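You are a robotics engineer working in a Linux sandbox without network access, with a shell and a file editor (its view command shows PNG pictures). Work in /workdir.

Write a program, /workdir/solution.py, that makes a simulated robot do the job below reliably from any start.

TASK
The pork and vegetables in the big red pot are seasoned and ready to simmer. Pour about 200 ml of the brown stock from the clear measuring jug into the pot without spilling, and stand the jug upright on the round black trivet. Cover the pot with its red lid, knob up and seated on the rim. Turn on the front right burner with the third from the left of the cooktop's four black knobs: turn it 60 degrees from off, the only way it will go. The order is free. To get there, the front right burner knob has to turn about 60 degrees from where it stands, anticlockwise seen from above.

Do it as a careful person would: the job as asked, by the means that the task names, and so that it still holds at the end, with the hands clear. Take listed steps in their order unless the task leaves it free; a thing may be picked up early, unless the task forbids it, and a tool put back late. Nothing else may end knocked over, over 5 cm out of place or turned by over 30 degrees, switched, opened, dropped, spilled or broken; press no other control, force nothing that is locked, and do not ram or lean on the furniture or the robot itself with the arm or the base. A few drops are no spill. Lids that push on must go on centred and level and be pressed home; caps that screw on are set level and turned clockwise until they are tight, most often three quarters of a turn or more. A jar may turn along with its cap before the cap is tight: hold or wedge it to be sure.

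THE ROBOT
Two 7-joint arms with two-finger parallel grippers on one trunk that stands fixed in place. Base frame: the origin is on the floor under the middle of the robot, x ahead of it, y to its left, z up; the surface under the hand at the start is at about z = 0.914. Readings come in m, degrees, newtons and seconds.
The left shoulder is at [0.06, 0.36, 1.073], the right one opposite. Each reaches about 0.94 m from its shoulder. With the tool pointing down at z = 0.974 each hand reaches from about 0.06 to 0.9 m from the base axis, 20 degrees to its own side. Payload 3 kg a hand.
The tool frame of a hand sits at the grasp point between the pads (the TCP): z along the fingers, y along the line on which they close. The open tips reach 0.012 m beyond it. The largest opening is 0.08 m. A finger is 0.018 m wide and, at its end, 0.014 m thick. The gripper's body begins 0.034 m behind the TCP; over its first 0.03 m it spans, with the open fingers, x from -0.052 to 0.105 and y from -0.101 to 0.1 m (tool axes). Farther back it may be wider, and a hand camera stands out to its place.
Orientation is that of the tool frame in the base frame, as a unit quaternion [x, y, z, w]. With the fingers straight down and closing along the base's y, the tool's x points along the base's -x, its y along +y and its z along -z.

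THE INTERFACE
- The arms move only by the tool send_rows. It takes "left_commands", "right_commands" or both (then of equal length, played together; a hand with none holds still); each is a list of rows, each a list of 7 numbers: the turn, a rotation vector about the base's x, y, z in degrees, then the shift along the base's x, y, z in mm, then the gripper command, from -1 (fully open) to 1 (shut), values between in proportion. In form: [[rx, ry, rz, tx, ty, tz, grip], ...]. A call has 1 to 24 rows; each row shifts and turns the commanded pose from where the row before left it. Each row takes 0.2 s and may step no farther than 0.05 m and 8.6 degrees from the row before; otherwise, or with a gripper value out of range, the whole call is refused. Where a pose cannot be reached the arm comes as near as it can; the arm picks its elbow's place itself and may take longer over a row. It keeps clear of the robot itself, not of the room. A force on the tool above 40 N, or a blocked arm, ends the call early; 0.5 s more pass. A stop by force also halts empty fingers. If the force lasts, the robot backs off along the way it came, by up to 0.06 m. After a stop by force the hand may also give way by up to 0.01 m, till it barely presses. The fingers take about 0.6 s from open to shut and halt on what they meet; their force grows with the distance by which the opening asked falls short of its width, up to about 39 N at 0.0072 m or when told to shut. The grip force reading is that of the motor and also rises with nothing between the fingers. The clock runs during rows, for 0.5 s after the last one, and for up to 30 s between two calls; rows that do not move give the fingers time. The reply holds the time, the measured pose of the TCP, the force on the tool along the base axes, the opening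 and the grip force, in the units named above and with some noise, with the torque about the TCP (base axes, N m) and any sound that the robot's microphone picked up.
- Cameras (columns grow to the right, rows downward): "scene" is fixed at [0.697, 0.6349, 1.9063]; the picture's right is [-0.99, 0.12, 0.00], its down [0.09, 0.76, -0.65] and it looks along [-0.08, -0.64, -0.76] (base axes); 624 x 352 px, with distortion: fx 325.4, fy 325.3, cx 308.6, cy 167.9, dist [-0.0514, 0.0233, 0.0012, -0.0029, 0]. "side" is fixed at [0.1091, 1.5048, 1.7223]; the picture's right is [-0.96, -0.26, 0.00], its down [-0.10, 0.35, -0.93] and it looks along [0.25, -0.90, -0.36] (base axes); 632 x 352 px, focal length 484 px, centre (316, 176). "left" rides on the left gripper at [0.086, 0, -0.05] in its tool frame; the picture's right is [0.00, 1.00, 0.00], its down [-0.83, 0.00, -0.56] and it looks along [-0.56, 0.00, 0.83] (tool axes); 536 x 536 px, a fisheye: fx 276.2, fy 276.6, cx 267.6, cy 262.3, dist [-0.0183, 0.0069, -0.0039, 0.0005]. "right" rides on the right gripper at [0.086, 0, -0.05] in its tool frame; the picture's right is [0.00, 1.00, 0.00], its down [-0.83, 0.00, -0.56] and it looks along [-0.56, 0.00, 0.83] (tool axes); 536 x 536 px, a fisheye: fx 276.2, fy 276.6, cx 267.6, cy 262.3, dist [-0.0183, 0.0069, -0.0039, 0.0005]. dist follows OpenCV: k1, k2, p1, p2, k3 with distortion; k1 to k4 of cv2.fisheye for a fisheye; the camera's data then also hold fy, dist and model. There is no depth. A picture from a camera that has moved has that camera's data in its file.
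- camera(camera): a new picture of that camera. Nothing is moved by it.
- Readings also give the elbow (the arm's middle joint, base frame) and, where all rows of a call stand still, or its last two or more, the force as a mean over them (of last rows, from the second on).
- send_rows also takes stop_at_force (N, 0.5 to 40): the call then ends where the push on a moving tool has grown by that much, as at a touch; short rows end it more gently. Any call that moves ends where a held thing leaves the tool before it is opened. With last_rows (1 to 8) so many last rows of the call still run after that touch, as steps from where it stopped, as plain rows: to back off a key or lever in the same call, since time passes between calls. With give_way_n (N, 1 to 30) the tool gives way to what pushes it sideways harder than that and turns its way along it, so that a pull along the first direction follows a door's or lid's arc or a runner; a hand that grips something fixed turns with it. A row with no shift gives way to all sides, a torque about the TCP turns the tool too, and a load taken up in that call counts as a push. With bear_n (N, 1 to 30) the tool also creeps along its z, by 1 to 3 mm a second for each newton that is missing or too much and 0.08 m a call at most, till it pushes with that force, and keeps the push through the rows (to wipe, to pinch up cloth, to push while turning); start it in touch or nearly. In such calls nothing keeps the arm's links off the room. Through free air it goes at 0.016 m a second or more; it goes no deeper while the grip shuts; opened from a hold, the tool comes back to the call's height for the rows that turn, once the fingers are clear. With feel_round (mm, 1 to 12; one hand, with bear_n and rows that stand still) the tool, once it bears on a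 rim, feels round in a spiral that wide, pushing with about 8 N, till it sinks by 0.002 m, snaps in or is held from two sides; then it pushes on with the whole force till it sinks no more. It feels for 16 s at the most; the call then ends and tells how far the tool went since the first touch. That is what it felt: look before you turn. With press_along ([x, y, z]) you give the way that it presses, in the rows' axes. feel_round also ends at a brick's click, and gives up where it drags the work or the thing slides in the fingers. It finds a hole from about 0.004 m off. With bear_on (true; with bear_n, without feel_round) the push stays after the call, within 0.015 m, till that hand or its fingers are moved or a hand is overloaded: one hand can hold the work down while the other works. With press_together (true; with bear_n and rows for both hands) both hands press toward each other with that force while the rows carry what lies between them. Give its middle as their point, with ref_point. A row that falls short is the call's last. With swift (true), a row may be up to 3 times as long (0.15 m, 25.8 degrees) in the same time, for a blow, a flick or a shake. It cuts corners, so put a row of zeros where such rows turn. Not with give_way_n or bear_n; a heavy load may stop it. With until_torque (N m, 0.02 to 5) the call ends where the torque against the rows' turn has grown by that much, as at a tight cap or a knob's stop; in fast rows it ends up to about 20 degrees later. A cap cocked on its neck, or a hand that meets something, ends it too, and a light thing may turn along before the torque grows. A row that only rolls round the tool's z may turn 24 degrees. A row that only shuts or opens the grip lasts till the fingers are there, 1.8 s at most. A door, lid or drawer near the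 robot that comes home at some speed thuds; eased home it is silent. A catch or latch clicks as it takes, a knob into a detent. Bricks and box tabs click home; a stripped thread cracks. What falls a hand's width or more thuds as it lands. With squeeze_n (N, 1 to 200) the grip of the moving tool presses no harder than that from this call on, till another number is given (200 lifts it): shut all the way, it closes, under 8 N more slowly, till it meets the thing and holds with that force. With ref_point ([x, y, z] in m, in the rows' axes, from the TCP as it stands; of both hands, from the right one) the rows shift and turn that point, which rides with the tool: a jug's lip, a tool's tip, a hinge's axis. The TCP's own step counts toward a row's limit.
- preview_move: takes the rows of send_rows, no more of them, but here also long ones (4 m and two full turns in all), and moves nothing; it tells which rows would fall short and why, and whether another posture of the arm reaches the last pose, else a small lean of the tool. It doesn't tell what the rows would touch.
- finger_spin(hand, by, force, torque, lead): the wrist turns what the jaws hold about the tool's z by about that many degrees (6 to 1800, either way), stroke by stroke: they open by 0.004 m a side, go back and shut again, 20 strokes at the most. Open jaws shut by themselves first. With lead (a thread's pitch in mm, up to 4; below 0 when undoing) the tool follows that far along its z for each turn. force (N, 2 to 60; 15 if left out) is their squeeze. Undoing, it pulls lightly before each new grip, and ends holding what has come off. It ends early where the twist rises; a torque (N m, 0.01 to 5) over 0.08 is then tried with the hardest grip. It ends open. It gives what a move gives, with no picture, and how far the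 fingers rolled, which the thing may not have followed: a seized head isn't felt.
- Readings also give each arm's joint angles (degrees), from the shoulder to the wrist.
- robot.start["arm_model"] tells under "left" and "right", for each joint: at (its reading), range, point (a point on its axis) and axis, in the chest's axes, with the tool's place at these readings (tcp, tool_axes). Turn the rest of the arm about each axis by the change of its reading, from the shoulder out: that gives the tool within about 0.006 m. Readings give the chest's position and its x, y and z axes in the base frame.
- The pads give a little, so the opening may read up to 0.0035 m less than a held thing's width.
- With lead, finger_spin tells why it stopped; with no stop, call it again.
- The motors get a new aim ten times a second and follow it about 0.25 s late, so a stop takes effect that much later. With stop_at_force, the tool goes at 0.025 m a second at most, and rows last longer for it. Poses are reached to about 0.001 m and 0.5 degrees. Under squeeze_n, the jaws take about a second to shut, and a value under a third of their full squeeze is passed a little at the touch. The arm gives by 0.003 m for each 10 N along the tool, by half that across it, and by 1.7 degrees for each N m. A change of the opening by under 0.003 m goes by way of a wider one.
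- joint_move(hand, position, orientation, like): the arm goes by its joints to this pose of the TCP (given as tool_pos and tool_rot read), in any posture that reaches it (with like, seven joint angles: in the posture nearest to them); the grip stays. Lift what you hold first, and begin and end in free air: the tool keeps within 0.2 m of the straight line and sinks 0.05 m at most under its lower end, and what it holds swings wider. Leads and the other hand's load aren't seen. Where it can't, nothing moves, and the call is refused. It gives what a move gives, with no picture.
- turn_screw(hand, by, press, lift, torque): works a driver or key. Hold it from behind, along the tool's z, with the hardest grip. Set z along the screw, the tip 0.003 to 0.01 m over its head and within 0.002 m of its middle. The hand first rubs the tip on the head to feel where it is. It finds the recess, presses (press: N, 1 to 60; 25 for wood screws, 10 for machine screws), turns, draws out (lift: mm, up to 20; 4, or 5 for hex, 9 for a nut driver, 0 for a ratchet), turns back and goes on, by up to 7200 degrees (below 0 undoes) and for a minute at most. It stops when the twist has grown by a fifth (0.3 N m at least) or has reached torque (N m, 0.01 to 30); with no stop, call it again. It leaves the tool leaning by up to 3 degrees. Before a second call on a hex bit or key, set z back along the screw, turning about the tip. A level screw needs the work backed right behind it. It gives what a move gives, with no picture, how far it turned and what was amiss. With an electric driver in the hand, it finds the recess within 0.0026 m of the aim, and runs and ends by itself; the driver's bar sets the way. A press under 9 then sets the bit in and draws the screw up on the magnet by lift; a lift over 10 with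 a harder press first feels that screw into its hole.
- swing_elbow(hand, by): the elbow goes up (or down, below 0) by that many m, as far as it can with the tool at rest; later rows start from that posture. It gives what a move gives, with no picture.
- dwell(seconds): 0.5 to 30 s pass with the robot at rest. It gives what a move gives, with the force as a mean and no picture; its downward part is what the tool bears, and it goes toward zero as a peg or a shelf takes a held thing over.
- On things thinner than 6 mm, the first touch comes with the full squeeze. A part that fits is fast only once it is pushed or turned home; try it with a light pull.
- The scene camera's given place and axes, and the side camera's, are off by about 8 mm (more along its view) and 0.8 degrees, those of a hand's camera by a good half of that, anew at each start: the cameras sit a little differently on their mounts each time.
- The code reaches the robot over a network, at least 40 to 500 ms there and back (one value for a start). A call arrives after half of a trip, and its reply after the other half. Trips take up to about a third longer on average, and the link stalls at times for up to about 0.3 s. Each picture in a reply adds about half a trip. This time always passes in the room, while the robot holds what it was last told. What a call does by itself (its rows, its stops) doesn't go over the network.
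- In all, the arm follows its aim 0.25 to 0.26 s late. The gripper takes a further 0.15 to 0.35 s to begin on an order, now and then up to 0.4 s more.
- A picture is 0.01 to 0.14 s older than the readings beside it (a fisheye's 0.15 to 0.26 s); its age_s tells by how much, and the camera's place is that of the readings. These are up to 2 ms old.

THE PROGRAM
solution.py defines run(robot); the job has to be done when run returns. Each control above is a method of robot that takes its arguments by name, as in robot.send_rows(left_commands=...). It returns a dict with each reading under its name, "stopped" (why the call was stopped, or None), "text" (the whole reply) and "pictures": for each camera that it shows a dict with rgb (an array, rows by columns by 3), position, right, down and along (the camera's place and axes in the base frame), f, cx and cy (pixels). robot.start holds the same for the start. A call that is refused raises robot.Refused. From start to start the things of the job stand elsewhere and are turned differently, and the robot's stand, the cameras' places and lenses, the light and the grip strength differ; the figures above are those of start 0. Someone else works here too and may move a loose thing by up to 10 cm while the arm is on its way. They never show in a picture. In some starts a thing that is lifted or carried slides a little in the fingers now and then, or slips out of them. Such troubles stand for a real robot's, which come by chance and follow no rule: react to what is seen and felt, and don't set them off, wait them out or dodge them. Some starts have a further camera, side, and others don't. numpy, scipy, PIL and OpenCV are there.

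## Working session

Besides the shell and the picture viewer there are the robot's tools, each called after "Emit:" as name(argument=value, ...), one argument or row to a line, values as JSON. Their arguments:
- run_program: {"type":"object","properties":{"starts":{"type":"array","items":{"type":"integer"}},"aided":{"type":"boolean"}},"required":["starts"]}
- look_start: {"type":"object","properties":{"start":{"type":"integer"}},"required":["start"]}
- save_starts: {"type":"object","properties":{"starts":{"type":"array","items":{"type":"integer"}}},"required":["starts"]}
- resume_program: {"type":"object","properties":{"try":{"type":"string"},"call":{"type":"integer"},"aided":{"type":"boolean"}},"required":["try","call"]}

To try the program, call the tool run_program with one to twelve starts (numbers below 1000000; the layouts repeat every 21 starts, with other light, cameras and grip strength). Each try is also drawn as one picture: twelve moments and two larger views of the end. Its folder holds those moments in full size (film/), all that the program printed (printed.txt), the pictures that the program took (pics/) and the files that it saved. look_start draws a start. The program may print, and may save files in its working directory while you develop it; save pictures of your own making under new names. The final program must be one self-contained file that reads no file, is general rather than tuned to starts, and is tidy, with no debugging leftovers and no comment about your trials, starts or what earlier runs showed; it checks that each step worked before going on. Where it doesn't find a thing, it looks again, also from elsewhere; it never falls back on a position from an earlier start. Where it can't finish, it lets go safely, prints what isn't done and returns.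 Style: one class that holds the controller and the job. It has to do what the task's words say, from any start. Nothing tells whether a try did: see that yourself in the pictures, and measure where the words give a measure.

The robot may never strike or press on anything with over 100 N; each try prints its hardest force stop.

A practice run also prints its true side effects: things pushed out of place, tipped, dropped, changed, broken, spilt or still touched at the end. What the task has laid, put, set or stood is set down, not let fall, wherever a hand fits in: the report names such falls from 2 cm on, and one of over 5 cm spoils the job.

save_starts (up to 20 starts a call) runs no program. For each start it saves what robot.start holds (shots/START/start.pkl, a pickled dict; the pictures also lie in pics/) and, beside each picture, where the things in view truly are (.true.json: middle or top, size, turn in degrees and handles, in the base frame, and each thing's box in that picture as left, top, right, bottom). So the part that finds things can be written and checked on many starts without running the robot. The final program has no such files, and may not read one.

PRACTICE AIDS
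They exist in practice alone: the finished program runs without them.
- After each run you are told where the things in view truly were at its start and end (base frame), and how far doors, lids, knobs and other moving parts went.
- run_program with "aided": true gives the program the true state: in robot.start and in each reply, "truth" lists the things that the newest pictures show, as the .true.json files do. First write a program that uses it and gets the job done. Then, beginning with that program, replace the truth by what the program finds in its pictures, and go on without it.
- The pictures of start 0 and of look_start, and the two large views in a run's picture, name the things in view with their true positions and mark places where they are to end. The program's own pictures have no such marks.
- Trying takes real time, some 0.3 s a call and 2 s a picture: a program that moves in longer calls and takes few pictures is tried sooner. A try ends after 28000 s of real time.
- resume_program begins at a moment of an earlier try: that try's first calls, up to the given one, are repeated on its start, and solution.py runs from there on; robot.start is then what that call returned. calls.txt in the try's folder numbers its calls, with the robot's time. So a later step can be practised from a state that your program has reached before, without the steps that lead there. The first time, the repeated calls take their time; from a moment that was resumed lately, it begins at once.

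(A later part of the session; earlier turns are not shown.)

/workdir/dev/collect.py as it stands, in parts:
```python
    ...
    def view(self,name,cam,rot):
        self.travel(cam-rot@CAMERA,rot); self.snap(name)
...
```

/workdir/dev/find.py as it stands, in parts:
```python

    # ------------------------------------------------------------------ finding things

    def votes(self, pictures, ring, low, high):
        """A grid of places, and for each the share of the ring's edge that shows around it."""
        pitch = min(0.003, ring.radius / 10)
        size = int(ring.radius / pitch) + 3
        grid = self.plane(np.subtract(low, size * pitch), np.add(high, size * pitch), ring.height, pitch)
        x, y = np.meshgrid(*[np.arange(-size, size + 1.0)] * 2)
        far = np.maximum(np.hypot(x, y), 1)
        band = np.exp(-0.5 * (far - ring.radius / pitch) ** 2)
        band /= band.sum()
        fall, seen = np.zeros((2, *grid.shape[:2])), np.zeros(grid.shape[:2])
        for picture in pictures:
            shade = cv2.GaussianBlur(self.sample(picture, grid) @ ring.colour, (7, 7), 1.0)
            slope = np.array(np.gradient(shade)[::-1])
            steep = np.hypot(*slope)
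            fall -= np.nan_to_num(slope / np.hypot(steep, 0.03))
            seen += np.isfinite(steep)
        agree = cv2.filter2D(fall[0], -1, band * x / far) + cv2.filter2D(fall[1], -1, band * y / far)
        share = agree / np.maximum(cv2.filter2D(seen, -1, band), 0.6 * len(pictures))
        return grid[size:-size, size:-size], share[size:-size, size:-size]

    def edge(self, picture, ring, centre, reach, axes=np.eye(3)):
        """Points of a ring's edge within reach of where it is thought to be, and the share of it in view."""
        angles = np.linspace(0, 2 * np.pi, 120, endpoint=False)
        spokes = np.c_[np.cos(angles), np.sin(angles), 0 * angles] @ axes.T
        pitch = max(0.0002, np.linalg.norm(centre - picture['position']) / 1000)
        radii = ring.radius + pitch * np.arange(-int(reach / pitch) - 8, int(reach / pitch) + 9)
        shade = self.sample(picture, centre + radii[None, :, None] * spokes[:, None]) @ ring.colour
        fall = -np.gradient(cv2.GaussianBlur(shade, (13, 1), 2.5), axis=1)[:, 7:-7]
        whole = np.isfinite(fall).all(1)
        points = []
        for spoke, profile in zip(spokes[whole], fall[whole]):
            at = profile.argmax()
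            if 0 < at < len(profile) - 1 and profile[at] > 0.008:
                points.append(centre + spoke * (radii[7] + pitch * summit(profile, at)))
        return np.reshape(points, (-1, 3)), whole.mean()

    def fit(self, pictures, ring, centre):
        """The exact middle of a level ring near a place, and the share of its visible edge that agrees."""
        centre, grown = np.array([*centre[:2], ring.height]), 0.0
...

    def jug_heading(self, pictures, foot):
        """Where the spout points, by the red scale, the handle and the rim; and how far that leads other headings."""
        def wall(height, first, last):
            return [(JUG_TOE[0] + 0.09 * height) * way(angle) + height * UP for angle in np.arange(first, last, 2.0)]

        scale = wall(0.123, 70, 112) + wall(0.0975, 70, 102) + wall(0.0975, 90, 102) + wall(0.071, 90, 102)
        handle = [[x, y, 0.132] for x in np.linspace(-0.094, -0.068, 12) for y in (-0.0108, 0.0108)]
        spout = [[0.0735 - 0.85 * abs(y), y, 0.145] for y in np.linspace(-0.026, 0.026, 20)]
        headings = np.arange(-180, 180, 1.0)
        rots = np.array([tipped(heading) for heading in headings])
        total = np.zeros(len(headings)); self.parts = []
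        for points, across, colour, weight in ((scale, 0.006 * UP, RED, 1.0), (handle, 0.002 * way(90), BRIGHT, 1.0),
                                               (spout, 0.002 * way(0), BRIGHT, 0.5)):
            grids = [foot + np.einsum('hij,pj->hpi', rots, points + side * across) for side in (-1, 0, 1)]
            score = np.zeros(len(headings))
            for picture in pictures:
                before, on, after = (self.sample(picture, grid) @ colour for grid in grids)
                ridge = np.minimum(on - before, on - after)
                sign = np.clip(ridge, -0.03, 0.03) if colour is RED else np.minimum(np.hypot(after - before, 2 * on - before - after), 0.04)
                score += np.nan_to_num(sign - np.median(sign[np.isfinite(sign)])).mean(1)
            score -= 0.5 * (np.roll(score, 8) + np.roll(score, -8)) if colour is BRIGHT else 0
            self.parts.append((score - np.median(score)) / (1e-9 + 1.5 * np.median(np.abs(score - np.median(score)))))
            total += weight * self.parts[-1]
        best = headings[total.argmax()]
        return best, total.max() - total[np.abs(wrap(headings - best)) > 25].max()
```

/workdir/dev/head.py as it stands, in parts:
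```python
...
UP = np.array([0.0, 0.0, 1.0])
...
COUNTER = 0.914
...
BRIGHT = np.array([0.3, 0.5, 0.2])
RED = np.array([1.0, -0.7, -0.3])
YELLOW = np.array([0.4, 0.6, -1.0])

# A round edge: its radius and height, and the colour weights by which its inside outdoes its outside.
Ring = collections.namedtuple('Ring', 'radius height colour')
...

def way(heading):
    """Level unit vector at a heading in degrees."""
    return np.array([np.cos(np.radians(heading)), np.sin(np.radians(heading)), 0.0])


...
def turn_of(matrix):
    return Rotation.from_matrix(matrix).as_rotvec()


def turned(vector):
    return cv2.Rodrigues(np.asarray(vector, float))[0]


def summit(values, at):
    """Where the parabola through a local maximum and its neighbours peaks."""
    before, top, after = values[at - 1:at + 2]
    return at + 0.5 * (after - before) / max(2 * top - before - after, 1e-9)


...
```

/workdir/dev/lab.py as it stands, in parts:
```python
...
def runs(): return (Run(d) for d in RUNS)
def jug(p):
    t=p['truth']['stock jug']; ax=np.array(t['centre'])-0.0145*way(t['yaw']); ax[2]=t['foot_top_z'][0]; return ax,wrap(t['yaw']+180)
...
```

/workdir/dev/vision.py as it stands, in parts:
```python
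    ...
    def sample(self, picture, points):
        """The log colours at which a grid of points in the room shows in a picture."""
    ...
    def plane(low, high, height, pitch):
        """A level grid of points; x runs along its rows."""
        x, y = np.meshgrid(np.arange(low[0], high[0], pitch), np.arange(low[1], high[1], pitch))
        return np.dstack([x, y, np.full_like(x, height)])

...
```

```bash
cd /workdir/dev; cat > t11.py <<'E'
import glob,re,numpy as np
D=[]
for f in sorted(glob.glob('../runs/013_*/log.txt')):
    poured=False; last=''; stage=0
    for l in open(f):
        if 'weight' in l and stage==0: stage=1
        if 'POUR' in l: poured=True; stage=3 if float(l.split()[-1])>180 else 2
        if l.startswith('w0'): stage=1.5
        if 'landed' in l or 'stopped in' in l: stage=0
        m=re.search(r'centre \[(.*?)\].*tilt (\d+) \(meant (\d+)\).*Mh (\S+) dc (\S+)',l)
        if m and stage in(1,1.5,3) and int(m[2])<56:
            D.append((stage==3,int(m[2]),float(m[4]),float(m[5]),int(f.split('start')[1].split('/')[0])))
D=np.array(D)
for half,W in((0,6.0),(1,3.98)):
    d=D[D[:,0]==half]; t=np.radians(d[:,1]); y=-d[:,2]/W
    B=np.sum((0.086*np.cos(t)-y)*np.sin(t))/np.sum(np.sin(t)**2); res=y-(0.086*np.cos(t)-B*np.sin(t)); print(half,len(d),'B',B,'res mm',1000*res.std(),'Nm',res.std()*W)
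    for k in np.unique(d[:,1]): print('  ',k,(d[:,1]==k).sum(),(1000*y[d[:,1]==k].mean()).round(1),(1000*res[d[:,1]==k].mean()).round(1))
    if not half: print({int(k):round(1000*res[d[:,4]==k].mean(),1) for k in np.unique(d[:,4])})
# noise of moments with empty hand by call type
E={}
for f in sorted(glob.glob('../runs/013_*/log.txt')):
    for l in open(f):
        m=re.search(r' (send|dwel|join) .*M \[(.*?)\].* w (\S+)',l)
        if m and float(m[3])>0.06: E.setdefault(m[1],[]).append(eval(m[2]))
for k,v in E.items(): print(k,len(v),np.mean(v,0).round(3),np.std(v,0).round(3))
E
python t11.py; sed -n 40,62p ../runs/007_start0/printed.txt | cut -c1-200
```

```text
0 58 B 0.07235561999041094 res mm 3.8178693855323527 Nm 0.022907216313194118
   31.0 1 31.3 -5.1
   32.0 18 31.9 -2.7
   33.0 4 34.9 2.2
   37.0 4 24.1 -1.0
   38.0 4 23.5 0.3
   39.0 2 22.3 1.0
   40.0 1 18.5 -0.9
   41.0 1 22.2 4.7
   43.0 8 11.8 -1.7
   44.0 1 11.5 -0.1
   45.0 1 8.0 -1.6
   46.0 1 4.8 -2.9
   47.0 1 11.2 5.4
   49.0 5 5.2 3.4
   50.0 3 4.8 4.9
   51.0 2 0.7 2.8
   53.0 1 -3.3 2.7
{102: np.float64(1.3), 104: np.float64(-0.8), 107: np.float64(-2.1), 110: np.float64(-1.1), 113: np.float64(-2.0), 114: np.float64(-0.2), 115: np.float64(1.6), 116: np.float64(0.4), 117: np.float64(-2.7), 118: np.float64(1.6), 119: np.float64(2.3), 120: np.float64(-0.7)}
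1 5 B 0.07538910011617997 res mm 1.7931121764127382 Nm 0.007136586462122698
   30.0 2 37.2 0.4
   31.0 1 31.7 -3.2
   34.0 1 29.4 0.3
   49.0 1 1.0 1.5
send 99 [0.001 0.    0.002] [0.021 0.024 0.02 ]
join 159 [-0.002 -0.002 -0.001] [0.023 0.021 0.021]
dwell 138.9 [-0.04, -0.12, -4.18] [0.01, -0.1, 0.0] jug c[0.754, -0.392, 1.153] yaw 175.0 tilt 62 ft [1.043, 1.264] h [0.723, -0.389, 1.228]
dwell 144.6 [-0.03, 0.1, -3.9] [-0.01, -0.06, 0.0] jug c[0.754, -0.392, 1.153] yaw 175.0 tilt 62 ft [1.043, 1.264] h [0.724, -0.389, 1.228]
clock: 144.6
left_tool_pos: [0.3015, 0.6009, 1.3505]
left_tool_rot: [0.0, 1.0, 0.0, 0.0]
left_wrist_force: [0.4, 0.6, -0.6]
left_mean force: [-0.01, 0.06, 0.01]
left_moment: [0.02, 0.0, 0.02]
left_gripper_width: 0.0799
left_grasp_force: 0.1
left_joint angles: [33.4, -52.5, -35.8, 105.3, -31.5, 117.4, -6.1]
left_elbow: [-0.089, 0.5166, 1.3205]
right_tool_pos: [0.7692, -0.3931, 1.2418]
right_tool_rot: [0.973, -0.041, 0.229, 0.008]
right_wrist_force: [-0.9, -0.2, -3.6]
right_mean force: [-0.03, 0.1, -3.9]
right_moment: [-0.01, -0.06, 0.0]
right_gripper_width: 0.0219
right_grasp_force: 38.9
right_joint angles: [26.6, 14.1, -33.4, 86.5, 9.2, 55.2, -182.9]
right_elbow: [0.2113, -0.3344, 1.3647]
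chest position: [-0.0001, -0.0001, 1.073]
chest axes: [[1.0, 0.0, -0.0001], [0.0, 1.0, 0.0001], [0.0001, -0.0001, 1.0]]
```

```bash
cd /workdir; for f in runs/012_start*/printed.txt runs/013_start118/log.txt; do grep -v "jug in\|snap" $f | awk '$3 ~ /^(send|dwel|join)$/ {if (t && $2-t>8*($1-c)) printf "%s@%s:%.1fs/%ds ", $3,$1,$1-c,$2-t; c=$1; t=$2} END{print ""}'; done; grep -A22 "snap M1" runs/013_start118/log.txt | cut -c1-210; grep -A12 "snap N2" runs/013_start118/log.txt | cut -c1-150
```

```text
send@76.1:3.0s/46s send@78.7:2.6s/54s send@96.3:2.2s/27s send@97.9:1.6s/18s send@138.1:1.9s/50s send@140.7:2.6s/38s 
send@88.8:4.1s/53s send@92.1:3.3s/58s send@111.8:3.4s/28s send@113.8:2.0s/18s send@170.1:2.6s/47s send@173.6:3.5s/78s 
send@99.1:4.1s/51s send@102.5:3.4s/47s send@181.8:2.7s/55s send@184.7:2.9s/55s 
send@65.3:3.7s/31s send@68.2:2.9s/40s send@70.6:2.4s/58s send@130.9:2.3s/56s send@133.8:2.9s/47s 
send@68.9:5.0s/68s send@71.9:3.0s/65s send@73.7:1.8s/66s send@83.7:3.4s/461s send@85.3:1.6s/289s dwel@91.9:6.6s/313s send@95.7:3.8s/270s send@97.5:1.8s/128s send@106.5:2.4s/22s send@179.1:2.3s/97s send@181.7:2.6s/222s 
      snap M1
      lid in hand [-1.1  0.4 -1.4] [ -0.1   0.4 -30.4] 1 [1.075, 1.148] w 0.053
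175.7 2242 send [ 0.8483 -0.4493  1.1273] F [0.8, -0.3, -15.8] M [0.01, 0.05, 0.01] mF  g 32.3 w 0.053 q [  -2   25   -8   95  -44    8 -128] m40 elb -0.382   
      snap M2
      lid in hand [-0.3  0.3 -1.3] [ -0.3   0.3 -30.3] 0 [1.062, 1.133] w 0.053
176.8 2249 send [ 0.8508 -0.4513  1.1269] F [0.6, 0.3, -16.4] M [0.01, 0.02, 0.01] mF  g 31.7 w 0.053 q [  -3   26   -8   94  -43    8 -129] m40 elb -0.379   
      lid in hand [-0.8  0.3 -0.9] [  0.2   0.3 -29.9] 0 [1.062, 1.132] w 0.053
179.1 2346 send [ 0.8502 -0.4512  1.1138] F [-1.7, 0.5, -8.4] M [0.17, -0.24, 0.36] mF  g 32.1 w 0.053 q [  -1   27  -10   95  -45    6 -126] m39 elb -0.377  stopped in row 8 (right hand): the force on the tool
      lid in hand [-0.2  0.2 -0.8] [ -0.2   0.2 -29.8] 0 [1.05, 1.118] w 0.053
181.7 2568 send [ 0.8498 -0.4508  1.114 ] F [0.1, -0.7, -0.2] M [0.05, -0.05, 0.03] mF [-0.26, 0.02, -2.96] g 0.0 w 0.0801 q [  -2   27  -10   95  -45    6 -127] m39 elb -0.381   
183.7 2573 send [ 0.7874 -0.4298  1.1599] F [-0.6, 0.2, 0.1] M [0.0, 0.0, 0.01] mF  g 0.1 w 0.0801 q [   2   13  -11  108  -50    8 -123] m41 elb -0.373   
      snap M3
   lid [0.851, -0.451, 1.084] [1.05, 1.118] [ 0.85  -0.45   1.054]
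186.6 2584 send [ 0.7874 -0.4297  1.1599] F [0.3, -0.5, 0.0] M [0.01, 0.0, 0.01] mF [-0.04, 0.03, -0.19] g 0.0 w 0.0352 q [   2   13  -11  108  -50    8 -123] m41 elb -0.373   
188.1 2587 join [ 0.6766 -0.3197  1.1526] F [0.7, -0.3, 0.3] M [0.05, 0.01, 0.02] mF  g 0.0 w 0.0352 q [   5   -6   -3  129  -37   15 -136] m45 elb -0.359   
189.3 2590 join [ 0.5666 -0.2084  1.1452] F [-0.9, -1.1, -0.8] M [0.04, 0.01, 0.02] mF  g 0.1 w 0.0352 q [  11  -20    6  141  -18   26 -149] m33 elb -0.360   
      snap N0
195.2 2605 join [ 0.6091 -0.2378  1.1654] F [0.7, 0.3, -0.7] M [-0.01, -0.01, 0.01] mF  g 0.1 w 0.0352 q [  4   0   8 105   0  75  58] m61 elb -0.341   
196.6 2609 join [ 0.6838 -0.3427  1.0548] F [0.3, -1.0, 0.8] M [0.04, 0.03, 0.01] mF  g 0.0 w 0.0352 q [ 6 21 -8 91 13 79 39] m78 elb -0.353   
      snap N1
198.2 2615 join [ 0.672  -0.3309  1.0222] F [0.3, -0.6, 0.4] M [0.03, 0.03, 0.01] mF  g 0.0 w 0.0352 q [ 11  14  -9 108   2  58  46] m66 elb -0.341   
199.4 2619 join [ 0.6604 -0.3187  0.9898] F [0.4, 0.5, 0.7] M [-0.01, 0.03, -0.01] mF  g 0.1 w 0.0352 q [ 21  11 -16 121 -13  40  61] m53 elb -0.329   
      snap N2
      snap N2
202.5 2633 send [ 0.6694 -0.3284  0.9411] F [-0.7, 0.0, 0.2] M [-0.03, -0.01, 0.02] mF  g 0.0 w 0.0352 q [ 20  17 -16 121 -13  34  60] m53 elb -0.326 
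204.9 2644 send [ 0.6693 -0.3285  0.9411] F [0.9, -0.2, -0.4] M [0.17, 0.13, -0.03] mF [-0.14, -0.07, 0.05] g 19.5 w 0.0098 q [ 20  17 -16 121 -13  34
208.7 2662 send [ 0.6694 -0.328   0.9411] F [5.0, 0.7, 1.4] M [0.09, -0.11, 0.08] mF  g 19.2 w 0.0098 q [  0  15   3 125   6  26 -17] m49 elb -0.357  
211.0 2673 send [ 0.6695 -0.328   0.9411] F [0.9, -0.3, 0.4] M [-0.01, -0.01, -0.01] mF [0.11, -0.16, 0.22] g 0.2 w 0.0352 q [  0  15   3 125   6  26 
212.4 2682 send [ 0.6559 -0.3308  0.9883] F [0.1, 0.7, -0.7] M [0.0, 0.01, -0.02] mF  g 0.0 w 0.0352 q [ -1   8   3 126   6  31 -17] m47 elb -0.357   
      snap N3
213.9 2690 send [ 0.6255 -0.3008  1.0479] F [0.3, 0.3, -0.6] M [-0.02, 0.04, 0.0] mF  g 0.0 w 0.0352 q [  1  -2   4 129   4  38 -12] m45 elb -0.351   
216.0 2696 join [ 0.6831 -0.3427  1.0548] F [0.1, -0.4, -0.4] M [0.0, -0.05, 0.0] mF  g 0.1 w 0.0352 q [ 5 21 -8 92 13 80 39] m78 elb -0.355   
      snap N4
218.1 2703 join [ 0.4999 -0.2003  1.2498] F [-0.5, -0.6, -0.4] M [0.02, -0.01, -0.01] mF  g 0.1 w 0.0352 q [ 13 -16   6 110   2  86  38] m64 elb -0.35
```

```bash
cd /workdir/dev; python - <<'E'
s=open('head.py').read()
a=s.index("# A round edge"); b=s.index("\n\ndef way(heading)")
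s=s[:a]+'''# A round edge: its radius, its height over the thing's foot, and the colour in which it falls off outward.
Ring = collections.namedtuple('Ring', 'radius height colour')
RINGS = {'jug': [Ring(0.0517, 0.0615, YELLOW - 0.5 * BRIGHT)],
         'trivet': [Ring(0.0907, 0.0147, -0.7 * BRIGHT)],
         'lid': [Ring(0.1346, 0.0094, RED - 0.3 * BRIGHT), Ring(0.0272, 0.0644, -RED)],
         'pot': [Ring(0.1321, 0.1388, YELLOW + 0.4 * BRIGHT)],
         'knob': [Ring(0.0185, 0.0044, -0.5 * BRIGHT)]}
'''+s[b:]
open('head.py','w').write(s)
s=open('find.py').read()
j=s[s.index("    def jug_heading"):]
open('find.py','w').write('''
    # ------------------------------------------------------------------ finding things

    def votes(self, pictures, ring, near, reach):
        """A grid of places around near, and for each the share of a ring's edge that shows around it."""
        pitch = min(0.002, ring.radius / 10)
        size = int(ring.radius / pitch) + 3
        margin = reach + size * pitch
        grid = self.plane(near - margin, near + margin, near[2] + ring.height, pitch)
        x, y = np.meshgrid(*[np.arange(-size, size + 1.0)] * 2)
        far = np.maximum(np.hypot(x, y), 1)
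        band = np.exp(-0.5 * (far - ring.radius / pitch) ** 2)
        band /= band.sum()
        fall, seen = np.zeros((2, *grid.shape[:2])), np.zeros(grid.shape[:2])
        for picture in pictures:
            shade = cv2.GaussianBlur(self.sample(picture, grid) @ ring.colour, (7, 7), 1.0)
            slope = np.array(np.gradient(shade)[::-1])
            steep = np.hypot(*slope)
            fall -= np.nan_to_num(slope / np.hypot(steep, 0.025))
            seen += np.isfinite(steep)
        agree = cv2.filter2D(fall[0], -1, band * x / far) + cv2.filter2D(fall[1], -1, band * y / far)
        share = agree / np.maximum(cv2.filter2D(seen, -1, band), 0.6 * np.sqrt(len(pictures)))
        return grid[size:-size, size:-size] - ring.height * UP, share[size:-size, size:-size]

    def edge(self, picture, ring, foot, axes, reach):
        """Rays to a ring's edge within reach of where it is thought to be, and how many spokes were in view."""
        angles = np.linspace(0, 2 * np.pi, 120, endpoint=False)
        spokes = np.c_[np.cos(angles), np.sin(angles), 0 * angles] @ axes.T
        centre, place = foot + ring.height * axes[:, 2], self.eye(picture)[0]
        pitch = max(0.0002, np.linalg.norm(centre - place) / 1000)
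        radii = ring.radius + pitch * np.arange(-int(reach / pitch) - 8, int(reach / pitch) + 9)
        shade = self.sample(picture, centre + radii[None, :, None] * spokes[:, None]) @ ring.colour
        fall = -np.gradient(cv2.GaussianBlur(shade, (13, 1), 2.5), axis=1)[:, 7:-7]
        whole = np.isfinite(fall).all(1)
        rays = []
        for spoke, profile in zip(spokes[whole], fall[whole]):
            at = profile.argmax()
            if 0 < at < len(profile) - 1 and profile[at] > 0.008:
                point = centre + spoke * (radii[7] + pitch * summit(profile, at))
                rays.append([*place, *point - place, ring.radius, ring.height])
        return np.reshape(rays, (-1, 8)), whole.sum()

    def fit(self, pictures, rings, foot, loose=False):
        """The exact foot and axes of a thing near a place, and the share of its visible edges that agree.

        Unless it is loose, the thing is taken to stand level at the given height."""
        def misfit(x):
            axes = turned([x[3], x[4], 0])
            places, ways = (rays[:, :3] - foot - x[:3]) @ axes, rays[:, 3:6] @ axes
            hits = places + ways * ((rays[:, 7] - places[:, 2]) / ways[:, 2])[:, None]
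            return np.r_[np.hypot(hits[:, 0], hits[:, 1]) - rays[:, 6] - x[5], x * stiffness]

        stiffness = np.array([0, 0, 0.05, 0.01, 0.01, 10] if loose else [0, 0, 1000, 1000, 1000, 1])
        x = np.zeros(6)
        for reach in 0.008, 0.004, 0.003:
            found = [self.edge(picture, ring, foot + x[:3], turned([x[3], x[4], 0]), reach)
                     for picture in pictures for ring in rings]
            rays, visible = np.vstack([part[0] for part in found]), sum(part[1] for part in found)
            if len(rays) < 12:
                return foot, np.eye(3), 0.0
            x = least_squares(misfit, x, loss='soft_l1', f_scale=reach / 10, x_scale=1 / (1 + stiffness)).x
        self.grown = x[5]
        return foot + x[:3], turned([x[3], x[4], 0]), (np.abs(misfit(x)[:-6]) < 0.0015).sum() / max(visible, 40)

'''+j)
E
cat > t3.py <<'E'
from lab import *
def foot(name): 
    def f(p):
        t=p['truth'][name]; return np.array([*t['centre'][:2],t['foot_top_z'][0] if name=='pot lid' else COUNTER])
    return f
T={'jug':(lambda p:jug(p)[0],'A B J0 J1 J2 J3 T0 K0 S0 S1'),'trivet':(foot('trivet'),'B C J0 J2 V0 W0'),
'lid':(foot('pot lid'),'A D J1 L0 L1 L2'),
'pot':(lambda p:np.array([*p['truth']['red pot rim']['top'][:2],COUNTER]),'D P0 P1 Q0 M0 M1'),'knob':(foot('front right burner knob'),'A D N0 N1 N2 N4')}
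if __name__=='__main__':
    rs=list(runs())
    for k,(tr,views) in T.items():
        print(k)
        for v in views.split():
            E=[];F=[]
            for r in rs:
                p=r[v]
                if p is None: continue
                t=tr(p); t0=time.time(); g,s=r.c.votes([p],RINGS[k][0],t,0.13); d=np.linalg.norm(g-t,axis=2); b=np.where(d<0.008,s,-1); c0=g.reshape(-1,3)[b.argmax()]; t1=time.time()
                c,_,q=r.c.fit([p],RINGS[k],c0); t2=time.time(); h=p['axes'][:,0]; h=h/np.linalg.norm(h[:2]); f=np.array([-h[1],h[0]]); e=1000*(c-t)[:2]; E.append([e@h[:2],e@f,1000*r.c.grown,q,b.max()])
                b=np.where((d>0.02)&((k!='knob')|(d<0.08)),s,-1); c,_,q=r.c.fit([p],RINGS[k],g.reshape(-1,3)[b.argmax()]); F.append([q if np.linalg.norm(c-t)>0.01 else 0,b.max()])
            E=np.array(E); F=np.array(F); m=E.mean(0); s=E.std(0); print('  %-3s %4.1f±%.1f %4.1f±%.1f r%4.1f  agree min %.2f false max %.2f   votes min %.2f false %.2f  product %.2f / %.2f  %.2fs %.2fs'%(v,m[0],s[0],m[1],s[1],m[2],E[:,3].min(),F[:,0].max(),E[:,4].min(),F[:,1].max(),(E[:,3]*E[:,4]).min(),(F[:,0]*F[:,1]).max(),t1-t0,t2-t1))
    for r in rs:
        for v in 'L2 M0 M1 M2 M3'.split():
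            p=r[v]
            if p is None: continue
            t=p['truth']['pot lid']; tr=np.array([*t['centre'][:2],t['handles'][0][2]-0.063]); g=p['tool'][0]-0.063*UP if v!='M3' else tr
            c,R,q=r.c.fit([p],RINGS['lid'],g,True); print(r.n,v,'err',(1000*(c-tr)).round(1),'from tool',(1000*(c-g)).round(1),'tilt',np.degrees(turn_of(R))[:2].round(1),t['tilt'],'%.2f'%q)
E
python t3.py
```

```text
jug
  A    0.7±0.8 -0.1±0.5 r 0.1  agree min 0.70 false max 0.37   votes min 0.73 false 0.63  product 0.54 / 0.23  0.02s 0.04s
  B   -0.4±0.6 -0.1±0.6 r-0.1  agree min 0.65 false max 0.42   votes min 0.82 false 0.57  product 0.56 / 0.19  0.02s 0.03s
  J0  -0.4±0.6 -0.0±0.5 r 0.1  agree min 0.98 false max 0.27   votes min 0.95 false 0.52  product 0.94 / 0.14  0.01s 0.02s
  J1  -0.4±0.5  0.1±0.5 r-0.0  agree min 0.73 false max 0.40   votes min 0.82 false 0.51  product 0.60 / 0.18  0.01s 0.02s
  J2  -0.2±0.7  0.3±0.6 r 0.1  agree min 0.67 false max 0.32   votes min 0.78 false 0.55  product 0.52 / 0.17  0.01s 0.01s
  J3  -0.3±0.5  0.1±0.5 r 0.1  agree min 0.68 false max 0.40   votes min 0.83 false 0.54  product 0.56 / 0.18  0.01s 0.02s
  T0  -0.0±0.6  0.1±0.9 r 0.3  agree min 0.53 false max 0.46   votes min 0.60 false 0.50  product 0.32 / 0.23  0.01s 0.01s
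  K0  -0.3±0.4  0.3±0.5 r 0.1  agree min 0.97 false max 0.33   votes min 0.95 false 0.53  product 0.92 / 0.14  0.02s 0.02s
  S0   0.0±0.3  0.1±0.6 r-0.0  agree min 0.78 false max 0.27   votes min 0.77 false 0.44  product 0.60 / 0.10  0.01s 0.01s
  S1  -0.0±0.4 -1.0±0.6 r 0.1  agree min 0.47 false max 0.30   votes min 0.56 false 0.47  product 0.31 / 0.13  0.01s 0.02s
trivet
  B   -1.0±0.8  1.5±1.3 r 0.1  agree min 0.68 false max 0.47   votes min 0.87 false 0.60  product 0.60 / 0.28  0.02s 0.02s
  C    0.7±2.4  0.3±0.8 r-0.2  agree min 0.51 false max 0.52   votes min 0.92 false 0.50  product 0.49 / 0.26  0.02s 0.02s
  J0   0.5±2.6  0.0±2.6 r 0.4  agree min 0.49 false max 0.57   votes min 0.85 false 0.67  product 0.44 / 0.38  0.01s 0.01s
  J2   1.4±2.5  2.7±3.6 r 0.3  agree min 0.38 false max 0.59   votes min 0.81 false 0.73  product 0.34 / 0.43  0.01s 0.01s
  V0  -0.3±0.4 -0.3±0.3 r-0.7  agree min 0.70 false max 0.20   votes min 0.65 false 0.42  product 0.48 / 0.08  0.02s 0.02s
  W0  -0.8±0.0 -0.2±0.0 r-0.3  agree min 0.71 false max 0.11   votes min 0.75 false 0.35  product 0.53 / 0.04  0.02s 0.02s
lid
  A   -0.0±1.0  0.1±0.6 r 0.0  agree min 0.84 false max 0.22   votes min 0.92 false 0.49  product 0.79 / 0.09  0.02s 0.01s
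  D    0.2±1.2 -0.4±0.6 r 0.7  agree min 0.68 false max 0.21   votes min 0.86 false 0.62  product 0.64 / 0.13  0.03s 0.02s
  J1   0.2±0.8  0.4±0.4 r 0.9  agree min 0.84 false max 0.35   votes min 0.73 false 0.39  product 0.70 / 0.11  0.03s 0.02s
  L0   0.3±0.3 -0.2±0.3 r-0.1  agree min 1.00 false max 0.00   votes min 0.91 false 0.35  product 0.91 / 0.00  0.03s 0.02s
  L1   0.5±0.4 -0.2±0.2 r-0.0  agree min 0.91 false max 0.17   votes min 0.75 false 0.43  product 0.70 / 0.07  0.03s 0.02s
  L2   0.3±0.3 -0.5±0.3 r 0.2  agree min 0.80 false max 0.00   votes min 0.75 false 0.38  product 0.60 / 0.00  0.03s 0.02s
pot
  D   -0.1±1.6 -0.1±1.5 r 0.3  agree min 0.66 false max 0.19   votes min 0.81 false 0.24  product 0.54 / 0.04  0.02s 0.01s
  P0  -0.2±0.8  0.2±1.1 r 0.2  agree min 0.79 false max 0.21   votes min 0.79 false 0.31  product 0.67 / 0.06  0.02s 0.02s
  P1  -0.1±0.4  0.1±0.6 r 0.4  agree min 0.83 false max 0.27   votes min 0.66 false 0.27  product 0.58 / 0.07  0.03s 0.02s
  Q0   1.3±0.7  0.4±0.9 r 0.7  agree min 0.97 false max 0.18   votes min 0.83 false 0.30  product 0.80 / 0.05  0.03s 0.02s
  M0   0.3±0.4 -0.7±0.7 r 0.4  agree min 0.56 false max 0.10   votes min 0.52 false 0.21  product 0.31 / 0.02  0.03s 0.01s
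  M1   0.1±0.2 -0.1±0.4 r 0.8  agree min 0.67 false max 0.16   votes min 0.62 false 0.30  product 0.42 / 0.05  0.02s 0.01s
knob
  A   -0.1±1.0  0.0±0.6 r 0.1  agree min 0.78 false max 0.38   votes min 0.79 false 0.53  product 0.65 / 0.20  0.01s 0.02s
  D   -0.0±0.9  0.1±0.6 r 0.0  agree min 0.89 false max 0.38   votes min 0.84 false 0.53  product 0.75 / 0.18  0.01s 0.02s
  N0  -0.0±0.5 -0.4±0.2 r-0.0  agree min 0.93 false max 0.31   votes min 0.85 false 0.50  product 0.79 / 0.15  0.01s 0.02s
  N1  -0.3±0.1 -0.4±0.3 r-0.1  agree min 0.92 false max 0.13   votes min 0.90 false 0.69  product 0.83 / 0.09  0.01s 0.01s
  N2   0.2±0.1  1.1±0.3 r 0.7  agree min 0.68 false max 0.39   votes min 0.72 false 0.65  product 0.51 / 0.24  0.01s 0.01s
  N4  -0.1±0.2 -0.1±0.2 r 0.0  agree min 0.90 false max 0.24   votes min 0.89 false 0.69  product 0.80 / 0.16  0.01s 0.02s
27 L2 err [-0.6 -0.4 -0.9] from tool [-1.   0.1 -1.4] tilt [-0.  -0.1] 0 0.91
27 M0 err [-0.2 -0.3 -1.4] from tool [-0.3 -0.  -7.5] tilt [-0.3 -0.1] 0 0.91
27 M1 err [ 2.2 -3.8 -0.2] from tool [ 1.3 -3.6 -6.3] tilt [1.8 1.1] 0 0.70
27 M2 err [-0.5  0.  -0.9] from tool [-1.  -0.1 -7.6] tilt [0.2 0.2] 0 0.87
27 M3 err [ 1.   0.4 -1.8] from tool [ 1.   0.4 -1.8] tilt [0.1 0.1] 0 0.95
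40 L2 err [-0.4 -0.   0.2] from tool [ 0.3 -1.   1.6] tilt [-0.   0.2] 0 0.96
40 M0 err [-0.9  0.4  0.8] from tool [ 1.  -0.5  1. ] tilt [-0.3 -0.2] 0 0.91
40 M1 err [-0.6  1.8 -0.2] from tool [0.9 0.9 0.8] tilt [-1.2 -0.3] 0 0.92
40 M2 err [-0.5  2.1 -0.6] from tool [1.7 1.4 0.3] tilt [-1.2 -0.4] 0 0.80
40 M3 err [-0.6  0.  -0.4] from tool [-0.6  0.  -0.4] tilt [0.  0.3] 0 0.91
43 L2 err [-0.3  0.1  0.1] from tool [-1.3  0.2  0.2] tilt [-0.   0.1] 0 0.93
43 M0 err [-0.2  0.   0.2] from tool [-0.2  0.4 -0.1] tilt [ 0.2 -0.7] 1 0.92
43 M1 err [-0.3  0.9 -0.1] from tool [-0.3  1.4  0.2] tilt [-0.7 -0.7] 1 0.90
43 M2 err [-1.8  0.6  2.9] from tool [-1.5  0.2  2.4] tilt [-0.2  0.3] 1 0.76
43 M3 err [-0.   0.1 -0.2] from tool [-0.   0.1 -0.2] tilt [-0.1  0.3] 0 0.92
7 L2 err [-0.5  0.5  0.5] from tool [0.6 1.6 1.2] tilt [-0.   0.1] 0 0.90
7 M0 err [-0.5  0.3  0.4] from tool [ 0.1 -0.   1.1] tilt [-0.4 -0.5] 1 0.91
7 M1 err [-0.4  1.1  0.9] from tool [0.2 1.5 1.2] tilt [-1.1 -0.9] 1 0.92
7 M2 err [-1.3  1.4  2.8] from tool [-1.1  1.6  3. ] tilt [-1.2  0.1] 1 0.80
7 M3 err [-0.1  0.2  0.3] from tool [-0.1  0.2  0.3] tilt [-0.1  0.2] 0 0.93
118 L2 err [0.9 1.4 0.8] from tool [ 0.7  1.8 -0.1] tilt [-0.5  0.6] 0 0.88
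118 M0 err [0.1 0.1 1. ] from tool [-0.2 -0.  -0.3] tilt [-0.3 -0.6] 1 0.95
118 M1 err [-0.3  1.1  1.1] from tool [-0.4  1.5 -0.3] tilt [-1.1 -0.7] 1 0.89
118 M2 err [-1.6  1.7  4.2] from tool [-1.9  2.   2.9] tilt [-1.4  0.7] 0 0.86
118 M3 err [-1.   0.6  0.5] from tool [-1.   0.6  0.5] tilt [0.  0.2] 0 0.90
```

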